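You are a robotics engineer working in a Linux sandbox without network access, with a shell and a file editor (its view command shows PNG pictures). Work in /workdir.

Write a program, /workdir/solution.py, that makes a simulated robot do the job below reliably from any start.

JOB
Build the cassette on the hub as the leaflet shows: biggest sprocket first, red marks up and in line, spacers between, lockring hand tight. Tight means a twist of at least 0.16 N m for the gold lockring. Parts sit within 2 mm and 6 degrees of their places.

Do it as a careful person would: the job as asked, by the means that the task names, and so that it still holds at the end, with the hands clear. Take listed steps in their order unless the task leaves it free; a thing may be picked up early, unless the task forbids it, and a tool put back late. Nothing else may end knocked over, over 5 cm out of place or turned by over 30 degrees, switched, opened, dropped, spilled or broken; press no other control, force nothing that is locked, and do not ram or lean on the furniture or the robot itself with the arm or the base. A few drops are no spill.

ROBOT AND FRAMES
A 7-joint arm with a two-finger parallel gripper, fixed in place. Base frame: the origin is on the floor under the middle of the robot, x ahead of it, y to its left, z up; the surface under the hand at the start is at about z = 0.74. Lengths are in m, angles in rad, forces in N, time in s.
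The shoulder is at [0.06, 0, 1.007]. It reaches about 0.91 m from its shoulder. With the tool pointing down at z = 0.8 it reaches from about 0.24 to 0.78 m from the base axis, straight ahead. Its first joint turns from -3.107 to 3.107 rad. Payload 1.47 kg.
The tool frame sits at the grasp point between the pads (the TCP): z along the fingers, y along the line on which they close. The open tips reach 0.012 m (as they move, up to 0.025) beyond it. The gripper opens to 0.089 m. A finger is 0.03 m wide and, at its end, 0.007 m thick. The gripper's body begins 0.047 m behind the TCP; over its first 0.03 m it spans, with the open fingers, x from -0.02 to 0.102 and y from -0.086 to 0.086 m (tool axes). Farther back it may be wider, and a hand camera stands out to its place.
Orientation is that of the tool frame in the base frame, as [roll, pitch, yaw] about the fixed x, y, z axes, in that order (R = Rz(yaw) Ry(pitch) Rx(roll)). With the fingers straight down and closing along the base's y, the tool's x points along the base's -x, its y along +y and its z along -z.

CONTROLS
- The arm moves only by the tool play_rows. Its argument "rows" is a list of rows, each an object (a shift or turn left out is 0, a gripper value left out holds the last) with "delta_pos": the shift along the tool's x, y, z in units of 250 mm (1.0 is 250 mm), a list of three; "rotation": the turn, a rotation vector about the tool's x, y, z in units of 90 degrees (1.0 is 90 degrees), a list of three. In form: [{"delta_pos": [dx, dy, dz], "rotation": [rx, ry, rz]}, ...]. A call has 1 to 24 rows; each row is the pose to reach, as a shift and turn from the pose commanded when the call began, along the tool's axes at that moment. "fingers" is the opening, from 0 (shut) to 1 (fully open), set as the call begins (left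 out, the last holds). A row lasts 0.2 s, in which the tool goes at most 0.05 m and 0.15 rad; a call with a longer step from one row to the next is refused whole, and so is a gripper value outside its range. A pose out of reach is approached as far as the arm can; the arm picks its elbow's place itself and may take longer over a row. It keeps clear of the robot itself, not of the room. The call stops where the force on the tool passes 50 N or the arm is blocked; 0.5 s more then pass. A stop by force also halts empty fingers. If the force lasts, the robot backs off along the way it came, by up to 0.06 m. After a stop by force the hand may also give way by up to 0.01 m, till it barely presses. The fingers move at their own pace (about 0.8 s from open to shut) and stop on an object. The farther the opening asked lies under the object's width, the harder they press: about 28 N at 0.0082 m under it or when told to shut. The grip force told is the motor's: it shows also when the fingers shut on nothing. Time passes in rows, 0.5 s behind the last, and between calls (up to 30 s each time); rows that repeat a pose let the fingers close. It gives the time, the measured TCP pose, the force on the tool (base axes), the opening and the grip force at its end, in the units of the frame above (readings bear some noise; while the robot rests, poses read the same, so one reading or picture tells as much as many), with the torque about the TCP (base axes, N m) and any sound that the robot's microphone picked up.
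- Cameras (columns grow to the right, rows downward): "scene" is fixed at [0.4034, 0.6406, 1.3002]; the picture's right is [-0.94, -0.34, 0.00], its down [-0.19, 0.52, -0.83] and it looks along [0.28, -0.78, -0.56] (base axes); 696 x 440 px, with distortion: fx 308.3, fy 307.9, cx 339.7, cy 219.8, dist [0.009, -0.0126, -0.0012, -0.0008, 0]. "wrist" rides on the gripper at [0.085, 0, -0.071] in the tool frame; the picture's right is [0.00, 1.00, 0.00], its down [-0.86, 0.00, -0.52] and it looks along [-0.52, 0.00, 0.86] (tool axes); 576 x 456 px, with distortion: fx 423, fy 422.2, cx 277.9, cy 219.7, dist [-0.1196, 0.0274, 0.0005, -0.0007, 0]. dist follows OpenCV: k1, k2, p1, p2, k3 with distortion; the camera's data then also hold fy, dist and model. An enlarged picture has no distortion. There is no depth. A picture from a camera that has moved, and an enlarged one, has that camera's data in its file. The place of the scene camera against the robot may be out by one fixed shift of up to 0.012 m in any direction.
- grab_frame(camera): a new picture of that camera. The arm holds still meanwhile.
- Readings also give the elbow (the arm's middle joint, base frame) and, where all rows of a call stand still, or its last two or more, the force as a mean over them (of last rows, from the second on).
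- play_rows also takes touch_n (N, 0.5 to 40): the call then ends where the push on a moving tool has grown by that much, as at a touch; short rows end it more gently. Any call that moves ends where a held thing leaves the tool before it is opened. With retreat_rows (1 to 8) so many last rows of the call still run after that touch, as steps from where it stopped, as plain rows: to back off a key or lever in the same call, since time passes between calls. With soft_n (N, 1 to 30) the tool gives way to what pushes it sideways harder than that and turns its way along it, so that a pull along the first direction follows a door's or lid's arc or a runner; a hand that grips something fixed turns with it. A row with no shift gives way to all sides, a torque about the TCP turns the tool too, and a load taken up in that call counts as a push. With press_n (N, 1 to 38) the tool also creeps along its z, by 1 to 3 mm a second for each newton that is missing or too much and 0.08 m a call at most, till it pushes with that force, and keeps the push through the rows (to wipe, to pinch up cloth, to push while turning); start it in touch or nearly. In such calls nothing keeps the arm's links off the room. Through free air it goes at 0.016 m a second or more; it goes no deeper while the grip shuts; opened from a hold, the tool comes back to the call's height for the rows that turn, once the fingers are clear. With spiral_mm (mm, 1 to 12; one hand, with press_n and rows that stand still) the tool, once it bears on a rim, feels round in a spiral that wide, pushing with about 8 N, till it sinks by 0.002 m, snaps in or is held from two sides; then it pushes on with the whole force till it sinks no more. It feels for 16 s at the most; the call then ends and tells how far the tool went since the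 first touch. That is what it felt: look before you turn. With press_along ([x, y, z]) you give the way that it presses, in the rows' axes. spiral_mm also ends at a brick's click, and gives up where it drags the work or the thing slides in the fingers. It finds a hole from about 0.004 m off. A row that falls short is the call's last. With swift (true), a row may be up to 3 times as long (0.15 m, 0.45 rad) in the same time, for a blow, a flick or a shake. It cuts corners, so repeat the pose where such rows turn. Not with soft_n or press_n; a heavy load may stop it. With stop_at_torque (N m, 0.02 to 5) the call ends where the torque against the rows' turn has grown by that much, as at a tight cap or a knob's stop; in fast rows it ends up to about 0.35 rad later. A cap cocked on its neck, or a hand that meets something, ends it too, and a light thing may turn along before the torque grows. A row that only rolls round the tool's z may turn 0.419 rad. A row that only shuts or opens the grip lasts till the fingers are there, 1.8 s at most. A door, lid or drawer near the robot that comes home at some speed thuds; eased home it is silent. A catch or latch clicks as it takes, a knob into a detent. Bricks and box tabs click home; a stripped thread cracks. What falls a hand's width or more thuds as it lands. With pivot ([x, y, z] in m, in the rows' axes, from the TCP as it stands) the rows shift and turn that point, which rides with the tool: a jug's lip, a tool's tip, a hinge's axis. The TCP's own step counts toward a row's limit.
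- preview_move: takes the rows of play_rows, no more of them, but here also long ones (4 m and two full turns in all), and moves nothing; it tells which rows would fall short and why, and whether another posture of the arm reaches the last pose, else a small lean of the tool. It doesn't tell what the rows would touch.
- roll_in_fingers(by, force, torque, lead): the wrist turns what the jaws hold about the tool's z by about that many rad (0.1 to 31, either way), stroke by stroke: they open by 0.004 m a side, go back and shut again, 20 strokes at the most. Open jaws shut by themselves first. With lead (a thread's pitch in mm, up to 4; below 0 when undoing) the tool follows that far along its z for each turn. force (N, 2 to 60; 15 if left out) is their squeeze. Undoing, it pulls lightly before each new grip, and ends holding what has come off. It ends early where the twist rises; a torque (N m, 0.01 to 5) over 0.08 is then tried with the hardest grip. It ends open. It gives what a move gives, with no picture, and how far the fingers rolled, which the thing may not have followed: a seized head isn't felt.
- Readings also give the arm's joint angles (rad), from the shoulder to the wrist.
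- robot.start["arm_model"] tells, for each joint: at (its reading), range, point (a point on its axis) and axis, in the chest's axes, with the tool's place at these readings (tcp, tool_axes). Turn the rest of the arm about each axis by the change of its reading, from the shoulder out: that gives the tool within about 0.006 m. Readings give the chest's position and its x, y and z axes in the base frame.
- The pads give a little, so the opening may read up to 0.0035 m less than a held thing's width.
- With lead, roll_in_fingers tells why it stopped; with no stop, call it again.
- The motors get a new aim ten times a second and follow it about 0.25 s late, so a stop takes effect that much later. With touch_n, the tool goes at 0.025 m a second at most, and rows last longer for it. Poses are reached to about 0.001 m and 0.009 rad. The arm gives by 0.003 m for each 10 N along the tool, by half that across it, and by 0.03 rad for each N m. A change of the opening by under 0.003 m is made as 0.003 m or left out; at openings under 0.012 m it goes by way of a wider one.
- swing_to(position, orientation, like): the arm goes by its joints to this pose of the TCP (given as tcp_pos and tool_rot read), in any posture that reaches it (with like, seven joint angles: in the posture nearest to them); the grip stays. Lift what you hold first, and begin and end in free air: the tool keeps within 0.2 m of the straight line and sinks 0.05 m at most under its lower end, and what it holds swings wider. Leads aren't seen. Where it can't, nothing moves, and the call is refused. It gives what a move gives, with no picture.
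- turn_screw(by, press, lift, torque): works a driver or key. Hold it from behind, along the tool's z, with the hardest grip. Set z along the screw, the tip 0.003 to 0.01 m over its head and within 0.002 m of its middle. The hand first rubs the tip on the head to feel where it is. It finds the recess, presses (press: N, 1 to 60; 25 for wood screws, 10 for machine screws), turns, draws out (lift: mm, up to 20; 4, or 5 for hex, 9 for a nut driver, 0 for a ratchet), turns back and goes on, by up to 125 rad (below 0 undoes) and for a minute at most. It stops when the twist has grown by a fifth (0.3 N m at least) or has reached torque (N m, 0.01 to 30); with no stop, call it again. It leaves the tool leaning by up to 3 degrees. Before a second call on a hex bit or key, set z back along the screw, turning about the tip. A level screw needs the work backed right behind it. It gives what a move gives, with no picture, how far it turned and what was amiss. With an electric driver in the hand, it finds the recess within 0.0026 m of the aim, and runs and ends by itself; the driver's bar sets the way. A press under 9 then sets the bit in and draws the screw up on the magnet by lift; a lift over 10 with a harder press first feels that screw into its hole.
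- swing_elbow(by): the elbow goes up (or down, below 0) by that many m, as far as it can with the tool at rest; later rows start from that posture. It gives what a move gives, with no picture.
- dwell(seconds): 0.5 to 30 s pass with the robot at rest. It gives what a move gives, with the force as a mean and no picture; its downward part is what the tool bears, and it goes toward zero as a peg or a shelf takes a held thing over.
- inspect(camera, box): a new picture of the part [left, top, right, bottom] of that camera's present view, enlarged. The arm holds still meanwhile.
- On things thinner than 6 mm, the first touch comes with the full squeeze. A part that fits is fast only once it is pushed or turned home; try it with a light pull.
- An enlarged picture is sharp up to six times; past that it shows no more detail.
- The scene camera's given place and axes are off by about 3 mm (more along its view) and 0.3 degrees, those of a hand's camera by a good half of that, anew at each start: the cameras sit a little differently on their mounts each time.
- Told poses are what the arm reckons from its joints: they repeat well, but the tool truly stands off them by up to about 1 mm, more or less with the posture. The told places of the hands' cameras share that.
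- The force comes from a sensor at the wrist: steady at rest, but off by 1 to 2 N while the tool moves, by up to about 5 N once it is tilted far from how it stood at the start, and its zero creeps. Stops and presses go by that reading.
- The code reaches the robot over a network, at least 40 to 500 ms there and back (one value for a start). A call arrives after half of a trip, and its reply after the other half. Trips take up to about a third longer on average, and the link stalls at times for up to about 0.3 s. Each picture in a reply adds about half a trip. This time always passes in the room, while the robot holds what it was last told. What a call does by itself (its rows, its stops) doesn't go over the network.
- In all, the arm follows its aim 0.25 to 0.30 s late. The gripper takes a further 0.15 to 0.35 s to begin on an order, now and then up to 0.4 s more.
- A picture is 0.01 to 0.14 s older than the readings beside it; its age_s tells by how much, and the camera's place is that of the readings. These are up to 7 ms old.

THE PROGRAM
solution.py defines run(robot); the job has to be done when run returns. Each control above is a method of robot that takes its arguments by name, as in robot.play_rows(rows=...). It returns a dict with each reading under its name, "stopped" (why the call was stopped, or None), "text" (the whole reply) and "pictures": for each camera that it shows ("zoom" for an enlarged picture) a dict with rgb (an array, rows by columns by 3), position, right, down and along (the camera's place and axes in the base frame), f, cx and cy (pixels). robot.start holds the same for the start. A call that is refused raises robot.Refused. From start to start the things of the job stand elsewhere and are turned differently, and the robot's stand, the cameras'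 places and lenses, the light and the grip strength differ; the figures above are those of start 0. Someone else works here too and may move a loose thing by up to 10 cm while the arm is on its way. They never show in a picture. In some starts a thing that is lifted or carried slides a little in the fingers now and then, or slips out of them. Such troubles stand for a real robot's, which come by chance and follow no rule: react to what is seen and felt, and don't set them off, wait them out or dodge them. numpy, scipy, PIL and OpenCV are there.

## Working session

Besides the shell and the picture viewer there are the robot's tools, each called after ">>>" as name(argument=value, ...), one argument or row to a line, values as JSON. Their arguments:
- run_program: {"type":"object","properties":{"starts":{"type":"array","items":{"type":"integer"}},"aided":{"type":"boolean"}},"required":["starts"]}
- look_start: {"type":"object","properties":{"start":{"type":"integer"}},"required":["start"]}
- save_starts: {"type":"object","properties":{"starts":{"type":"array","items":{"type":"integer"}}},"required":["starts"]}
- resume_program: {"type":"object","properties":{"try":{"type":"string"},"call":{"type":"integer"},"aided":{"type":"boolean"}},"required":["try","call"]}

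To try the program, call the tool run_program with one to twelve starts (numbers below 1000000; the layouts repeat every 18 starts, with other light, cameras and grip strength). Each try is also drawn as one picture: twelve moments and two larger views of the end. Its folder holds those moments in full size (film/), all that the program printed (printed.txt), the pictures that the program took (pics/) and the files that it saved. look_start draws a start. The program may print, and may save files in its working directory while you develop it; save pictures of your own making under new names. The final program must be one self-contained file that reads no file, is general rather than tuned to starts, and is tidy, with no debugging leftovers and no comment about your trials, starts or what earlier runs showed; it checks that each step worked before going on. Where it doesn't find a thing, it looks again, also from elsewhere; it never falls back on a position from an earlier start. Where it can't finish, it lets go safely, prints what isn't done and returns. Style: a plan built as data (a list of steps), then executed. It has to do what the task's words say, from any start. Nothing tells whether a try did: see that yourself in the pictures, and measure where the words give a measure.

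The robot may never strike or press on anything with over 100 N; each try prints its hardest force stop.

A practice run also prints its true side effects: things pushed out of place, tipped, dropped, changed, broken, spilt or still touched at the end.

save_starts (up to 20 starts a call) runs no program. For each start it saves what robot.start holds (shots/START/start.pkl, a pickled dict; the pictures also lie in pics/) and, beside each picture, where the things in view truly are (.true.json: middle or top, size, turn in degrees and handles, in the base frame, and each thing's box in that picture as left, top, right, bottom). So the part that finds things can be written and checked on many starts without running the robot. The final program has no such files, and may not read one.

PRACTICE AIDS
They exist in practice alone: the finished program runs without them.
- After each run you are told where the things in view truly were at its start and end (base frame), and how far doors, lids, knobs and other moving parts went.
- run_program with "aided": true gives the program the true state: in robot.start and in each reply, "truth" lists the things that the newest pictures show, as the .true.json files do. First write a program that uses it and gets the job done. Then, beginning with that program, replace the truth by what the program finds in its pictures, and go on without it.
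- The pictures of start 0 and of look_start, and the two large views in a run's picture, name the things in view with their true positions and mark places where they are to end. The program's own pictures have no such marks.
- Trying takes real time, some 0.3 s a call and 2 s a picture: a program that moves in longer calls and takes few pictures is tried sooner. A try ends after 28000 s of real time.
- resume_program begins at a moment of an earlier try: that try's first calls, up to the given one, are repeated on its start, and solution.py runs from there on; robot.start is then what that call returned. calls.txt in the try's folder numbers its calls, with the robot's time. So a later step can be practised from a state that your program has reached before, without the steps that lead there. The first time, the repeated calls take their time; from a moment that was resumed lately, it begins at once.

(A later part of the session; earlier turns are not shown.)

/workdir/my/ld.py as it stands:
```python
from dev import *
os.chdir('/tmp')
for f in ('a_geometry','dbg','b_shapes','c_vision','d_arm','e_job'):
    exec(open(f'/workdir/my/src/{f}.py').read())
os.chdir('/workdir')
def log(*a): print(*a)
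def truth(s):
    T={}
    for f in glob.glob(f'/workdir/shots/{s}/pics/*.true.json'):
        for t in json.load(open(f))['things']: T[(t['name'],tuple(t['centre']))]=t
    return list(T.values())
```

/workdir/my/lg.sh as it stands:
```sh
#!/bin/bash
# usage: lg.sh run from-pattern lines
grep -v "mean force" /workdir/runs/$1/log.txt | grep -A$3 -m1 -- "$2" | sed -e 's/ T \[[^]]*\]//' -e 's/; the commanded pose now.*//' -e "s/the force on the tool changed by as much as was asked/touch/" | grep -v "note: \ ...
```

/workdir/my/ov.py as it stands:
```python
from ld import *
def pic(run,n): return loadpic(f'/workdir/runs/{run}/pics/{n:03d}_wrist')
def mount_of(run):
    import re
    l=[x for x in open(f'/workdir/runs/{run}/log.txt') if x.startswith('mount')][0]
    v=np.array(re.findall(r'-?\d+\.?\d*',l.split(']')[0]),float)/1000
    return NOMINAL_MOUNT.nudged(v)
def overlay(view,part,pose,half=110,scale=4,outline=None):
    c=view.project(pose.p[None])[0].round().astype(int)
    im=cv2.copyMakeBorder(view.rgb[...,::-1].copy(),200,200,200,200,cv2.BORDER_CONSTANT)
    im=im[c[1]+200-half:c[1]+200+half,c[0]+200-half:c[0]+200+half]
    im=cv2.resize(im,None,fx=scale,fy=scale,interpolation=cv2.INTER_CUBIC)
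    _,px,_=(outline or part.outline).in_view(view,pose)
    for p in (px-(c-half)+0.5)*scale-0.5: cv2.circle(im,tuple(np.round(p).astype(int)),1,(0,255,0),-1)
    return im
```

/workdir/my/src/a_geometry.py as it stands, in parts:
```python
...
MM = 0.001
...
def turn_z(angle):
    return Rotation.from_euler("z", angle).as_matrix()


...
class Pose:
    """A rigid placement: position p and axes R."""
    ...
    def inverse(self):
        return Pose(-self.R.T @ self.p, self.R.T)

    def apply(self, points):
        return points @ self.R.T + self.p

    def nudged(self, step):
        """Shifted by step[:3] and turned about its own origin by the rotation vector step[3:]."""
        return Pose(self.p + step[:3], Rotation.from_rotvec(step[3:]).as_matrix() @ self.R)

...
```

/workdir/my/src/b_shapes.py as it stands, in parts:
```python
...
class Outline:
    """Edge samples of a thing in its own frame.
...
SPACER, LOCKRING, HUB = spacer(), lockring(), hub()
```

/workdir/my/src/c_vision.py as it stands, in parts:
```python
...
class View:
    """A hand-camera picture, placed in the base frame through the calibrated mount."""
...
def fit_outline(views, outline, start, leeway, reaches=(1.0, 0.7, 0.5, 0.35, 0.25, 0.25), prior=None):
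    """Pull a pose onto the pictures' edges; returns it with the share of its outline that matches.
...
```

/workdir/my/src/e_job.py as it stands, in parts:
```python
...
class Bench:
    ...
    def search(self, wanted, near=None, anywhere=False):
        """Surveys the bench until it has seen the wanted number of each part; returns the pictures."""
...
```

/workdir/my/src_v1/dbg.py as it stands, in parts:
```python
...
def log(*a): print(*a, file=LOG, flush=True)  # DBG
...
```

View /tmp/v.png

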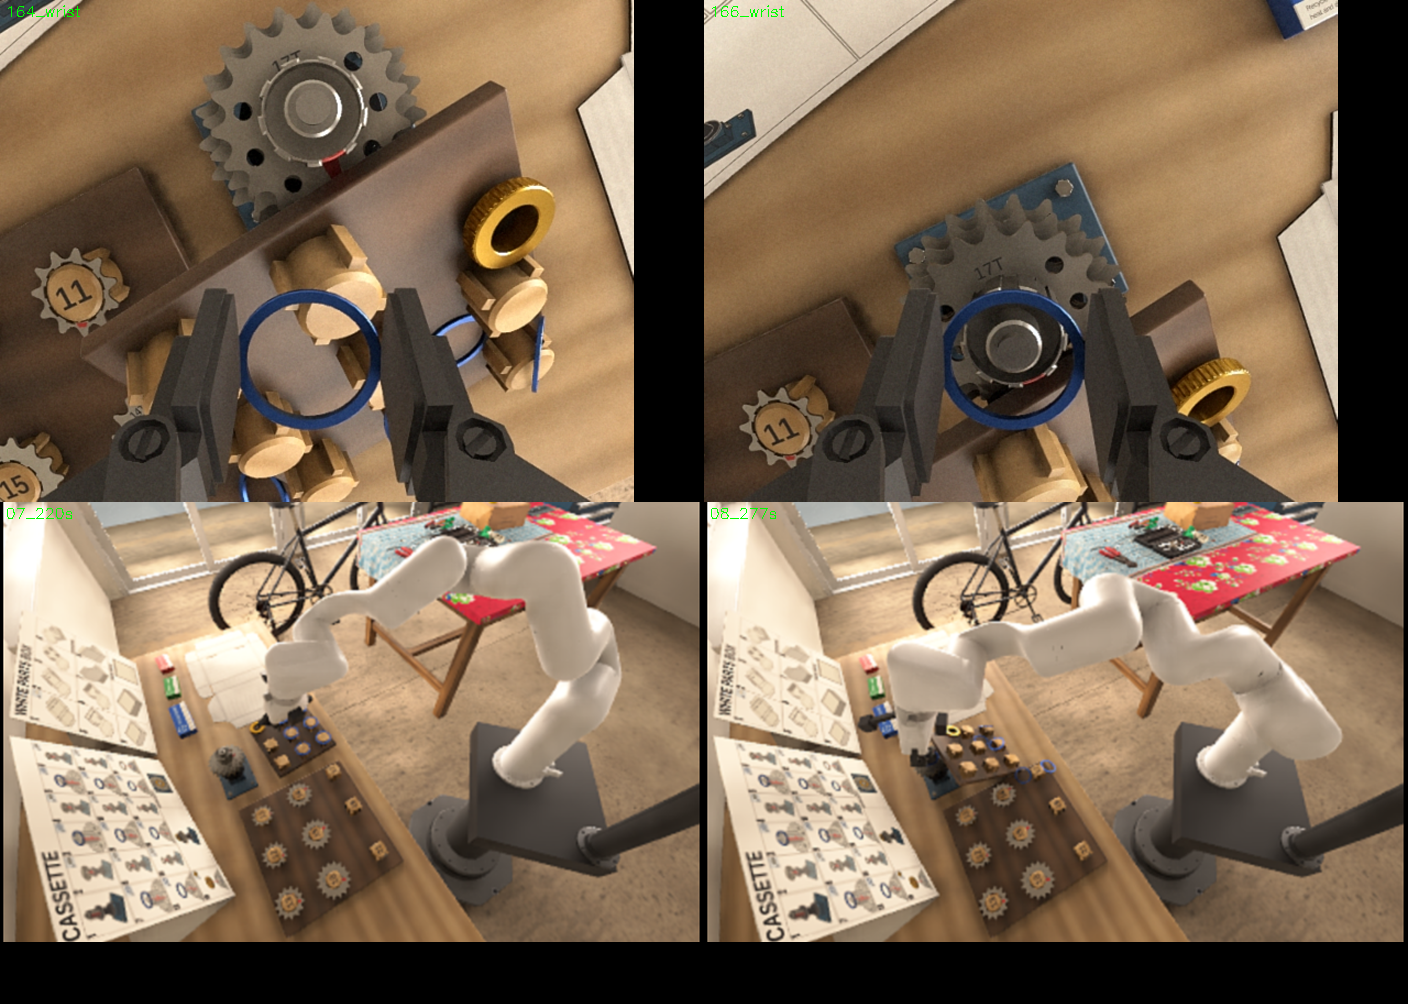

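```bash
cd /workdir; grep -v "mean force" runs/024_start0/log.txt | grep -E "=====|insert|wiggle|   hub|seat|lies|blue|TROUBLE|off axis" | sed -e 's/ T \[.*//' -e 's/ t [0-9.]* p \[[^]]*\]//' -e 's/yaw.*share/share/' | cut -c1-130 | head -170
```

```text
===== look over the bench
===== find the hub
   hub [ 553.51 -336.98  858.88] share 0.61 moved [-0.12 -0.01  0.39]
===== put on the 21-tooth sprocket
   hub [ 554.07 -337.65  857.16] share 0.69 moved [ 0.56 -0.67 -1.72]
  off axis [0.52 0.02 4.58]
   note: ["stopped in row 5: the force on the tool changed by as much as was asked; the commanded pose now lies on the row's line,
   not arrived [ 0.03 -0.05 36.67 -2.88  1.2   2.64] stopped in row 5: the force on the tool changed by as much as was asked; the 
  insert 0.3 goal -33.4 seat -33.4 err [ 0.03 -0.05  0.   -2.88  1.2   2.64] F [-0.7, 0.6, 0.0]
   wiggle (5, 0.0004, 0.026)
  insert -17.6 goal -33.4 seat -33.4 err [-0.27 -0.05  0.    3.82 -1.64 -4.36] F [-1.2, 0.4, -0.1]
   wiggle (5, 0.0004, 0.026)
  insert -34.2 goal -33.4 seat -33.4 err [-0.27  0.25  1.05  0.68  2.43 -1.37] F [-4.5, 2.0, 3.5]
   hub [ 554.14 -337.52  857.19] share 0.68 moved [0.07 0.13 0.03]
  seat: -0.48 over, share 0.69 [ 0.06 -0.09  2.39]
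===== put on spacer 1
   hub [ 554.26 -337.61  857.02] share 0.69 moved [ 0.19  0.04 -0.14]
  off axis [ 0.12 -0.02  5.3 ]
   note: ["stopped in row 5: the force on the tool changed by as much as was asked; the commanded pose now lies on the row's line,
   not arrived [ 0.17 -0.18 33.44  3.91  3.94  1.46] stopped in row 5: the force on the tool changed by as much as was asked; the 
  insert 0.9 goal -29.5 seat -31.0 err [ 0.17 -0.18  0.    3.91  3.94  1.46] F [-0.5, 0.5, -0.1]
   wiggle (5, 0.0004, 0.026)
  insert -24.4 goal -29.5 seat -31.0 err [-0.23 -0.18  0.03  1.91  0.47 -1.51] F [-0.2, 0.4, 0.1]
   wiggle (5, 0.0004, 0.026)
  insert -30.0 goal -29.5 seat -31.0 err [ 0.07 -0.18  1.5   3.41  3.07  0.47] F [-2.2, 1.5, 5.0]
   hub [ 554.01 -337.28  857.16] share 0.68 moved [-0.25  0.32  0.14]
   blue [1.   1.   1.   1.   1.   0.92 0.83 0.5  0.42 0.42 0.42]
===== put on the 19-tooth sprocket
   hub [ 554.05 -337.44  857.06] share 0.69 moved [-0.21  0.16  0.04]
  off axis [-0.59 -0.41  5.49]
   note: ["stopped in row 8: the force on the tool changed by as much as was asked; the commanded pose now lies on the row's line,
   not arrived [-0.36 -0.62 27.13  0.95  2.26 -0.5 ] stopped in row 8: the force on the tool changed by as much as was asked; the 
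  insert -5.1 goal -29.2 seat -29.2 err [-0.36 -0.62  0.    0.95  2.26 -0.5 ] F [-0.5, 0.3, 0.5]
   wiggle (5, 0.0004, 0.026)
  insert -30.0 goal -29.2 seat -29.2 err [-0.26 -0.22  1.47  1.01 -1.34 -2.49] F [-2.9, 2.5, 4.9]
   hub [ 554.12 -337.49  856.98] share 0.68 moved [ 0.07 -0.04 -0.08]
  seat: -0.35 over, share 0.71 [ 0.05 -0.11  0.26]
===== put on spacer 2
   hub [ 554.29 -337.39  856.99] share 0.69 moved [ 0.24  0.06 -0.07]
  off axis [ 0.46 -0.44  5.67]
   note: ["stopped in row 6: the force on the tool changed by as much as was asked; the commanded pose now lies on the row's line,
   not arrived [ 0.73 -0.66 30.49  1.4  -1.13 -0.19] stopped in row 6: the force on the tool changed by as much as was asked; the 
  insert 1.9 goal -25.6 seat -26.9 err [ 0.73 -0.66  0.    1.4  -1.13 -0.19] F [0.2, 0.1, 0.4]
   wiggle (5, 0.0004, 0.026)
  insert 1.9 goal -25.6 seat -26.9 err [ 1.13 -0.86  1.05 -3.06 -0.88 -2.18] F [0.9, -0.3, 3.5]
   wiggle (7, 0.0009000000000000001, 0.04)
  insert 1.7 goal -25.6 seat -26.9 err [ 1.43 -1.46  1.86 -1.45 -4.11 -0.17] F [0.4, -0.6, 6.2]
   wiggle (8, 0.0014, 0.05)
  insert 0.5 goal -25.6 seat -26.9 err [ 0.73 -1.66  1.98  1.9  -0.27 -4.19] F [-1.6, 0.8, 6.6]
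TROUBLE the spacer doesn't go down the hub
   hub [ 554.12 -337.52  857.25] share 0.67 moved [-0.17 -0.13  0.26]
  off axis [0.08 0.15 5.21]
   note: ["stopped in row 6: the force on the tool changed by as much as was asked; the commanded pose now lies on the row's line,
   not arrived [ 0.09 -0.16 27.42  5.73  1.37  3.14] stopped in row 6: the force on the tool changed by as much as was asked; the 
  insert 0.4 goal -24.0 seat -26.9 err [ 0.09 -0.16  0.    5.73  1.37  3.14] F [-0.6, 0.5, -0.2]
   wiggle (5, 0.0004, 0.026)
  insert -12.8 goal -24.0 seat -26.9 err [-0.11 -0.06  0.03  0.77  0.75  0.16] F [0.1, 0.2, 0.1]
   wiggle (5, 0.0004, 0.026)
  insert -24.4 goal -24.0 seat -26.9 err [-0.01 -0.06  1.38  0.77  0.75  0.16] F [-2.3, 1.2, 4.6]
   hub [ 554.15 -337.27  857.42] share 0.68 moved [0.03 0.24 0.17]
   blue [1.   1.   1.   1.   1.   0.92 0.92 0.58 0.42]
===== put on the 17-tooth sprocket
   hub [ 553.98 -337.57  857.18] share 0.67 moved [-0.14 -0.05 -0.07]
  off axis [ 0.25 -0.33  4.57]
   note: ["stopped in row 5: the force on the tool changed by as much as was asked; the commanded pose now lies on the row's line,
   not arrived [-0.04 -0.15 27.65  1.19  1.19  2.1 ] stopped in row 5: the force on the tool changed by as much as was asked; the 
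  insert -0.4 goal -25.1 seat -25.1 err [-0.04 -0.15  0.    1.19  1.19  2.1 ] F [-0.1, 0.6, -0.6]
   wiggle (5, 0.0004, 0.026)
  insert -17.5 goal -25.1 seat -25.1 err [-0.04 -0.05  0.   -3.32  1.83 -3.88] F [-0.5, 0.4, -0.3]
   wiggle (5, 0.0004, 0.026)
  insert -25.7 goal -25.1 seat -25.1 err [-0.14  0.05  1.02  3.39  0.8   0.09] F [-2.5, 1.2, 3.4]
   hub [ 554.04 -337.62  856.97] share 0.69 moved [ 0.06 -0.05 -0.21]
  seat: -0.26 over, share 0.66 [-0.02 -0.11 -3.02]
===== put on spacer 3
   hub [ 554.19 -337.44  856.87] share 0.67 moved [ 0.21  0.13 -0.31]
  off axis [-0.5  -0.45  5.31]
   note: ["stopped in row 15: the force on the tool changed by as much as was asked; the commanded pose now lies on the row's line
   not arrived [-0.36 -0.04  3.15 -0.75  1.66  1.88] stopped in row 15: the force on the tool changed by as much as was asked; the
  insert -21.5 goal -21.6 seat -22.7 err [-0.36 -0.04  0.   -0.75  1.66  1.88] F [0.0, 0.3, 0.7]
   hub [ 553.87 -337.55  857.17] share 0.70 moved [-0.33 -0.11  0.3 ]
   blue [1.   1.   1.   1.   1.   1.   0.92 0.75]
===== put on the 16-tooth sprocket
   hub [ 554.15 -337.61  857.3 ] share 0.69 moved [-0.04 -0.17  0.43]
  off axis [ 0.02 -0.05  4.56]
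   note: ["stopped in row 8: the force on the tool changed by as much as was asked; the commanded pose now lies on the row's line,
   not arrived [ 0.08 -0.01 18.88 -2.31 -1.97 -2.71] stopped in row 8: the force on the tool changed by as much as was asked; the 
  insert -5.0 goal -20.9 seat -20.9 err [ 0.08 -0.01  0.   -2.31 -1.97 -2.71] F [0.0, 0.2, 0.3]
   wiggle (5, 0.0004, 0.026)
  insert -21.4 goal -20.9 seat -20.9 err [-0.22 -0.21  1.38  3.06  0.7   1.27] F [-2.0, 2.4, 4.6]
   hub [ 554.05 -337.53  857.21] share 0.68 moved [-0.1   0.08 -0.09]
  seat: -0.30 over, share 0.68 [ 0.14 -0.14  4.71]
===== put on spacer 4
   hub [ 554.13 -337.47  857.  ] share 0.71 moved [-0.02  0.14 -0.3 ]
  off axis [-0.32 -0.12  5.38]
   note: ["stopped in row 6: the force on the tool changed by as much as was asked; the commanded pose now lies on the row's line,
   not arrived [-0.3  -0.64 21.64  0.63  0.79 -3.19] stopped in row 6: the force on the tool changed by as much as was asked; the 
  insert 0.1 goal -18.6 seat -18.6 err [-0.3  -0.64  0.    0.63  0.79 -3.19] F [-0.2, 0.3, -0.2]
   wiggle (5, 0.0004, 0.026)
  insert -18.9 goal -18.6 seat -18.6 err [-0.1  -0.24  1.5  -2.83  2.8  -1.19] F [-1.9, 1.8, 5.0]
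   hub [ 553.91 -337.43  856.95] share 0.70 moved [-0.23  0.03 -0.05]
   blue [1.   1.   1.   1.   1.   0.92 0.83]
===== put on the 15-tooth sprocket
   hub [ 554.12 -337.41  857.24] share 0.69 moved [-0.01  0.05  0.24]
  off axis [-0.06 -0.11  4.71]
   note: ["stopped in row 8: the force on the tool changed by as much as was asked; the commanded pose now lies on the row's line,
   not arrived [ 0.15 -0.37 14.57  3.26  0.68 -0.88] stopped in row 8: the force on the tool changed by as much as was asked; the 
  insert -5.2 goal -16.8 seat -16.8 err [ 0.15 -0.37  0.    3.26  0.68 -0.88] F [0.1, 0.4, 0.1]
   wiggle (5, 0.0004, 0.026)
  insert -17.7 goal -16.8 seat -16.8 err [-0.35 -0.07  1.47  1.03  0.82 -0.88] F [-1.6, 1.9, 4.9]
   hub [ 553.98 -337.6   857.04] share 0.69 moved [-0.14 -0.18 -0.2 ]
  seat: -0.10 over, share 0.66 [-0.   -0.06  1.31]
===== put on spacer 5
   hub [ 554.23 -337.57  857.07] share 0.69 moved [ 0.11 -0.16 -0.17]
  off axis [-0.26  0.01  5.96]
   note: ["stopped in row 12: the force on the tool changed by as much as was asked; the commanded pose now lies on the row's line
   not arrived [-0.11 -0.22  2.72 -2.05 -0.63  3.3 ] stopped in row 12: the force on the tool changed by as much as was asked; the
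  insert -14.3 goal -14.1 seat -14.4 err [-0.11 -0.22  0.   -2.05 -0.63  3.3 ] F [0.0, 0.2, 0.6]
   hub [ 554.01 -337.6   857.03] share 0.71 moved [-0.22 -0.03 -0.05]
   blue [1.   1.   1.   1.   0.92]
===== put on the 14-tooth sprocket
   hub [ 554.12 -337.43  856.94] share 0.70 moved [-0.11  0.15 -0.13]
  off axis [-0.13  0.11  4.7 ]
   note: ["stopped in row 8: the force on the tool changed by as much as was asked; the commanded pose now lies on the row's line,
   not arrived [-0.03 -0.03 10.6  -1.97  1.41  3.26] stopped in row 8: the force on the tool changed by as much as was asked; the 
  insert -5.0 goal -12.6 seat -12.6 err [-0.03 -0.03  0.   -1.97  1.41  3.26] F [0.0, 0.3, 0.3]
   wiggle (5, 0.0004, 0.026)
  insert -5.0 goal -12.6 seat -12.6 err [ 0.07 -0.13  1.44 -4.93  2.51 -0.73] F [-3.4, 1.6, 4.8]
   wiggle (7, 0.0009000000000000001, 0.04)
  insert -13.3 goal -12.6 seat -12.6 err [-0.23 -0.23  1.5  -0.59  3.12 -5.75] F [-4.8, 1.8, 5.0]
   hub [ 554.26 -337.35  856.88] share 0.69 moved [ 0.14  0.07 -0.05]
  seat: -0.26 over, share 0.69 [ 0.04  0.09 -5.02]
===== put on spacer 6
   hub [ 554.27 -337.67  856.91] share 0.68 moved [ 0.15 -0.25 -0.03]
  off axis [-0.56 -0.49  5.6 ]
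   note: ["stopped in row 6: the force on the tool changed by as much as was asked; the commanded pose now lies on the row's line,
   not arrived [-0.07  0.   12.57  0.42  4.51  2.81] stopped in row 6: the force on the tool changed by as much as was asked; the 
  insert 0.8 goal -8.8 seat -10.2 err [-0.07  0.    0.    0.42  4.51  2.81] F [-0.1, 0.6, -0.4]
   wiggle (5, 0.0004, 0.026)
  insert -9.0 goal -8.8 seat -10.2 err [-0.27  0.1   1.35  2.89  0.77 -3.17] F [-1.5, 2.4, 4.5]
   hub [ 554.27 -337.51  857.09] share 0.73 moved [-0.    0.16  0.18]
  lies at [ -0.1   -0.4  -10.89] seat -10.2
===== put on the 13-tooth sprocket
   hub [ 554.2  -337.45  857.2 ] share 0.71 moved [-0.07  0.23  0.3 ]
  off axis [-0.44  0.18  4.76]
   note: ["stopped in row 9: the force on the tool changed by as much as was asked; the commanded pose now lies on the row's line,
   not arrived [ 0.05 -0.13  6.19  0.53  4.34  0.5 ] stopped in row 9: the force on the tool changed by as much as was asked; the 
  insert -5.2 goal -8.4 seat -8.4 err [ 0.05 -0.13  0.    0.53  4.34  0.5 ] F [0.0, 0.2, 0.2]
   wiggle (5, 0.0004, 0.026)
  insert -9.4 goal -8.4 seat -8.4 err [-0.25 -0.13  1.41  1.03  1.56 -2.49] F [-2.1, 1.9, 4.7]
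   hub [ 554.43 -337.49  856.79] share 0.70 moved [ 0.23 -0.04 -0.41]
  seat: -0.43 over, share 0.72 [ 0.13 -0.2  -3.45]
===== put on spacer 7
   hub [ 554.22 -337.59  856.98] share 0.70 moved [ 0.03 -0.14 -0.22]
  off axis [-0.27  0.36  5.32]
   note: ["stopped in row 7: the force on the tool changed by as much as was asked; the commanded pose now lies on the row's line,
   not arrived [-0.21  0.08  2.82  4.81  0.84  1.44] stopped in row 7: the force on the tool changed by as much as was asked; the 
  insert -4.7 goal -4.5 seat -6.1 err [-0.21  0.08  0.    4.81  0.84  1.44] F [0.2, 0.1, 0.5]
   hub [ 554.2  -337.55  857.34] share 0.68 moved [-0.03  0.04  0.35]
  lies at [-0.14 -0.49 -7.58] seat -6.1
===== put on the 12-tooth sprocket
   hub [ 554.12 -337.29  857.15] share 0.69 moved [-0.1   0.3   0.17]
  off axis [-0.48 -0.32  4.37]
   note: ["stopped in row 7: the force on the tool changed by as much as was asked; the commanded pose now lies on the row's line,
   not arrived [-0.12 -0.11  2.35  0.47 -0.16  1.92] stopped in row 7: the force on the tool changed by as much as was asked; the 
  insert -4.9 goal -4.3 seat -4.3 err [-0.12 -0.11  0.    0.47 -0.16  1.92] F [-0.2, 0.2, 0.2]
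   hub [ 554.21 -337.61  856.84] share 0.69 moved [ 0.09 -0.31 -0.31]
  seat: -0.11 over, share 0.67 [ 0.01 -0.03  2.95]
===== put on spacer 8
   hub [ 554.18 -337.55  856.74] share 0.67 moved [ 0.06 -0.25 -0.42]
  off axis [0.24 0.11 4.91]
```

```bash
cd /workdir; my/lg.sh 024_start0 "===== screw" 75 170 | grep -v "not arrived"
```

```text
===== screw the lockring tight
  stroke 0.0 2.2999999999999994
   locate lockring [ 554.24 -337.46  870.42] yaw -179.7 tilt [-0.21 -0.67] share 0.67 True shift [ 0.3   0.01 -0.45] level 0.0
  ring at 14.05
  regrip t 727.4 p [ 554.6 -337.4  890.2] err [ 0.66  0.08  0.03 -0.78 -1.71  3.38] F [2.9, -0.3, -0.4] w 0.0389 g 27.6 q [ 0.03 -2.29]
  turned 3.00 twist 0.04 t 733.0 p [ 553.1 -337.5  889.9] err [-0.84 -0.02  0.53  0.96 -3.46 -4.62] F [-1.7, 0.3, 3.0] w 0.0389 g 28.0 q [-0.46  0.54]
  turned 4.60 twist 0.03 t 736.7 p [ 553.9 -337.2  890. ] err [-0.04  0.28  0.9  -3.49 -0.86  0.38] F [-0.2, 0.5, 2.3] w 0.0389 g 27.8 q [-0.76  2.02]
   locate lockring [ 554.22 -337.59  870.25] yaw -179.7 tilt [-0.15 -0.69] share 0.76 True shift [-0.03 -0.13 -0.18] level 0.0
  ring at 13.87
  regrip t 751.0 p [ 553.8 -337.5  889.8] err [-0.14 -0.02 -0.2   1.53  3.82 -4.62] F [-1.2, 0.3, 0.1] w 0.0389 g 28.1 q [ 0.05 -2.28]
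  turned 7.60 twist 0.02 t 756.7 p [ 554.2 -337.3  889.7] err [0.26 0.18 0.51 1.82 0.93 0.38] F [-0.3, 0.5, 2.3] w 0.0389 g 27.7 q [-0.47  0.53]
  turned 9.20 twist 0.03 t 760.4 p [ 553.8 -338.1  890. ] err [-0.14 -0.62  1.08 -4.95 -3.28 -1.63] F [1.8, -2.4, 1.5] w 0.0389 g 26.9 q [-0.74  2.02]
   locate lockring [ 554.23 -337.66  869.2 ] yaw -179.7 tilt [-0.05 -0.36] share 0.74 True shift [ 0.02 -0.06 -1.05] level 0.0
  ring at 12.82
  regrip t 774.7 p [ 554.5 -337.1  889.4] err [ 0.56  0.38  0.45 -0.05  0.4  -0.62] F [1.7, 0.0, -0.2] w 0.0391 g 28.3 q [ 0.06 -2.28]
  turned 12.20 twist 0.01 t 780.4 p [ 553.5 -337.5  888.9] err [-0.44 -0.02  0.76  1.5   2.07 -2.62] F [0.2, 0.7, 2.2] w 0.0391 g 27.8 q [-0.46  0.54]
  turned 13.80 twist 0.02 t 784.1 p [ 553.6 -337.6  889. ] err [-0.34 -0.12  1.13 -0.59 -4.26 -2.62] F [-0.9, 1.3, 4.3] w 0.0391 g 27.6 q [-0.76  2.02]
   locate lockring [ 554.16 -337.66  868.34] yaw -179.7 tilt [ 0.08 -0.45] share 0.77 True shift [-0.08 -0.   -0.86] level 0.0
  ring at 11.96
  regrip t 799.9 p [ 554.1 -337.5  888.2] err [ 0.16 -0.02  0.11 -0.47  3.56  2.38] F [0.3, 0.4, -0.3] w 0.0391 g 28.1 q [ 0.05 -2.28]
  turned 16.80 twist 0.02 t 805.6 p [ 553.8 -337.2  888.1] err [-0.14  0.28  0.82 -4.28  0.47 -2.62] F [0.0, 0.5, 2.3] w 0.0391 g 27.9 q [-0.47  0.54]
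  turned 18.40 twist 0.03 t 809.2 p [ 554.  -337.9  888.2] err [ 0.06 -0.42  1.19 -3.25 -1.83 -2.62] F [-0.1, 0.6, 2.4] w 0.0391 g 27.7 q [-0.74  2.03]
   locate lockring [ 554.26 -337.78  867.39] yaw -179.7 tilt [-0.09 -0.44] share 0.78 True shift [ 0.11 -0.12 -0.95] level 0.0
  ring at 11.01
  regrip t 823.6 p [ 554.  -337.6  887.2] err [ 0.06 -0.12  0.06  2.04 -0.15 -0.62] F [0.9, 0.2, -0.3] w 0.0391 g 27.6 q [ 0.07 -2.28]
  turned 21.40 twist 0.04 t 829.3 p [ 553.8 -337.1  887.2] err [-0.14  0.38  0.86  1.93  4.26 -0.62] F [-2.3, 2.6, 2.1] w 0.0391 g 27.7 q [-0.46  0.54]
  turned 23.00 twist -0.01 t 833.0 p [ 554.2 -337.7  886.9] err [ 0.26 -0.22  0.83 -1.55 -0.38 -3.62] F [-0.3, 0.4, 2.4] w 0.0391 g 27.9 q [-0.73  2.03]
   locate lockring [ 554.23 -337.51  866.63] yaw -179.7 tilt [ 0.08 -0.3 ] share 0.76 True shift [-0.03  0.27 -0.76] level 0.0
  ring at 10.25
  regrip t 847.3 p [ 554.6 -337.6  886.1] err [ 0.66 -0.12 -0.28  0.08 -0.59 -4.62] F [1.0, 0.2, -0.4] w 0.0391 g 28.4 q [ 0.03 -2.29]
  turned 26.00 twist 0.03 t 853.0 p [ 553.5 -337.1  886. ] err [-0.44  0.38  0.43  3.86  4.8  -0.61] F [-3.1, 2.3, 1.2] w 0.0391 g 27.1 q [-0.46  0.54]
  turned 27.60 twist 0.02 t 856.6 p [ 554.2 -337.4  886.1] err [ 0.26  0.08  0.8  -1.07 -2.32  0.38] F [-0.7, 0.2, 2.0] w 0.0391 g 28.2 q [-0.76  2.01]
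   locate lockring [ 554.24 -337.32  866.22] yaw -179.7 tilt [ 0.07 -0.54] share 0.79 True shift [ 0.01  0.18 -0.41] level 0.0
  ring at 9.85
  regrip t 871.0 p [ 553.6 -337.4  886.4] err [-0.34  0.08  0.43  1.93  0.66 -2.62] F [-1.1, 0.2, -0.3] w 0.0389 g 27.4 q [ 0.05 -2.28]
  turned 30.60 twist -0.01 t 876.6 p [ 554.1 -337.1  886.3] err [ 0.16  0.38  1.13 -2.35  1.    1.38] F [0.0, 0.2, 2.1] w 0.0389 g 27.3 q [-0.47  0.53]
  turned 32.20 twist 0.00 t 880.3 p [ 554.  -338.1  886.3] err [ 0.06 -0.62  1.4  -4.71 -4.25 -1.63] F [1.2, -1.3, 3.4] w 0.0389 g 27.3 q [-0.74  2.02]
   locate lockring [ 554.2  -337.36  865.3 ] yaw -179.7 tilt [ 0.1  -0.54] share 0.76 True shift [-0.05 -0.04 -0.93] level 0.0
  ring at 8.92
  regrip t 896.2 p [ 554.5 -337.3  885. ] err [ 0.56  0.18 -0.05  1.91  0.85 -0.62] F [2.4, 0.0, -0.6] w 0.0391 g 28.1 q [ 0.07 -2.28]
  turned 35.20 twist 0.02 t 902.0 p [ 553.4 -337.2  885. ] err [-0.54  0.28  0.76 -0.16  0.57 -4.62] F [-2.4, 3.2, 2.1] w 0.0389 g 27.7 q [-0.47  0.54]
  turned 36.80 twist 0.01 t 905.7 p [ 553.6 -337.1  885. ] err [-0.34  0.38  1.03 -0.59 -4.27  0.38] F [-2.8, 3.3, 1.6] w 0.0389 g 27.7 q [-0.74  2.02]
   locate lockring [ 554.08 -337.34  864.79] yaw -179.7 tilt [-0.05 -0.73] share 0.78 True shift [-0.12  0.03 -0.5 ] level 0.0
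  ring at 8.42
  regrip t 921.8 p [ 553.9 -337.2  884.7] err [-0.04  0.28  0.16 -0.21  1.58 -0.62] F [0.2, 0.0, -0.3] w 0.0391 g 28.0 q [ 0.07 -2.27]
  turned 37.69 twist -0.19 t 924.4 p [ 553.  -337.5  884.4] err [0. 0. 0. 0. 0. 0.] F [0.3, 0.0, 0.1] w 0.0389 g 28.3 q [-0.07 -1.44]
  turned 37.89 twist 0.40 t 926.9 p [ 553.9 -336.9  884.5] err [-0.04  0.58  0.44  4.09  0.47 22.  ] F [-2.3, 1.3, 0.5] w 0.0391 g 28.5 q [-0.1  -1.27]
===== take the hand away
```

```bash
cd /workdir/my; cat > t3.py <<'EOF'
from ov import *
import re,sys
def masked(view,outline,pose,load,radius):
    frame=load.inverse()
    eye,local=frame.apply(view.camera.p),frame.apply(pose.apply(outline.points))
    at=eye+(local-eye)*(eye[2]/(eye[2]-local[:,2]))[:,None]
    k=np.linalg.norm(at[:,:2],axis=1)<radius
    return Outline(outline.points[k],outline.tangents[k],outline.faces[k])
def parse(run):
    L=[l for l in open(f'/workdir/runs/{run}/log.txt')]
    calls=[l.split() for l in open(f'/workdir/runs/{run}/calls.txt')]
    grabs=[float(c[1]) for c in calls if len(c)>3 and c[3]=='grab_frame']
    pics=sorted(int(os.path.basename(f)[:3]) for f in glob.glob(f'/workdir/runs/{run}/pics/*_wrist.png'))[1:]
    out=[];hub=None
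    def pose(l):
        m=re.search(r'\[([^\]]*)\] yaw (\S+) tilt \[([^\]]*)\]',l)
        p=np.array(m[1].split(),float)/1000; t=np.radians(np.array(m[3].split(),float))
        return Pose(p,turn_z(np.radians(float(m[2])))).nudged(np.r_[0,0,0,-t[1],t[0],0])
    for i,l in enumerate(L):
        if l.startswith('   hub'): hub=pose(l)
        if l.startswith('  over'):
            t=float(l.split()[2]); k=min(j for j,g in enumerate(grabs) if g>=t)
            ll=[x for x in L[i:i+4] if x.startswith('   locate')][0]
            out.append((pics[k],Pose(hub.p,turn_z(hub.yaw)),pose(ll),ll.split()[1]))
    return out
if __name__=='__main__':
  for run in sys.argv[1:]:
    m=mount_of(run); ims=[]
    for n,hub,load,name in parse(run):
        v=View(pic(run,n),m)
        rad={'spacer':15.5,'lockring':9}.get(name,14.8)*MM
        o=masked(v,HUB.outline,hub,load,rad)
        fits=[fit_outline([v],o,hub.nudged(np.r_[dx*MM,dy*MM,0,0,0,0]),[2*MM,2*MM,0.02*MM,1e-4,1e-4,1e-4],reaches=(0.7,0.5,0.35,0.25,0.25),prior=hub) for dx in (-0.7,0,0.7) for dy in (-0.7,0,0.7)]
        P,s=max(fits,key=lambda f:f[1])
        print(run,n,name,len(o.points),(P.p-hub.p)*1000,'%.2f'%s)
        ims.append(overlay(v,HUB,P,half=80,scale=3,outline=o))
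    cv2.imwrite(f'/tmp/v{run}.png',np.hstack(ims[:3]))
EOF
python3 t3.py 024_start0 024_start7; python3 -c "
import cv2,numpy as np
cv2.imwrite('/tmp/v.png',np.vstack([cv2.imread('/tmp/v024_start0.png'),cv2.imread('/tmp/v024_start7.png')]))"
```

```text
024_start0 42 21-tooth 335 [0.19 0.63 0.  ] 0.51
024_start0 68 spacer 367 [-0.05  0.61 -0.  ] 0.60
024_start0 92 19-tooth 320 [0.11 0.4  0.  ] 0.49
024_start0 115 spacer 352 [-0.12  0.35 -0.  ] 0.62
024_start0 128 spacer 361 [ 0.22  0.82 -0.  ] 0.59
024_start0 150 17-tooth 343 [ 0.24  0.7  -0.  ] 0.52
024_start0 171 spacer 354 [-0.05  0.26 -0.  ] 0.61
024_start0 190 16-tooth 353 [0.17 0.86 0.  ] 0.57
024_start0 210 spacer 361 [ 0.05  0.35 -0.  ] 0.56
024_start0 230 15-tooth 351 [-0.16  0.41 -0.  ] 0.61
024_start0 249 spacer 357 [-0.16  0.8  -0.  ] 0.60
024_start0 267 14-tooth 353 [0.13 0.21 0.  ] 0.54
024_start0 288 spacer 371 [-0.2   0.64 -0.  ] 0.58
024_start0 308 13-tooth 349 [-0.03  0.62 -0.  ] 0.57
024_start0 327 spacer 361 [-0.15  0.67 -0.  ] 0.57
024_start0 345 12-tooth 355 [ 0.02  0.43 -0.  ] 0.57
024_start0 363 spacer 364 [-0.13  0.37 -0.  ] 0.55
024_start0 381 11-tooth 353 [-0.25  0.3   0.  ] 0.59
024_start0 399 lockring 16 [-0.7 -0.7  0. ] 0.00
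024_start7 38 21-tooth 397 [ 1.32 -0.58  0.  ] 0.60
024_start7 62 spacer 417 [ 1.33 -0.34 -0.  ] 0.56
024_start7 86 19-tooth 409 [ 0.99 -0.68 -0.  ] 0.59
024_start7 109 spacer 423 [ 1.32 -0.7  -0.  ] 0.52
024_start7 130 17-tooth 402 [ 1.31 -0.76 -0.  ] 0.53
024_start7 166 spacer 429 [ 0.78 -0.49 -0.  ] 0.64
```

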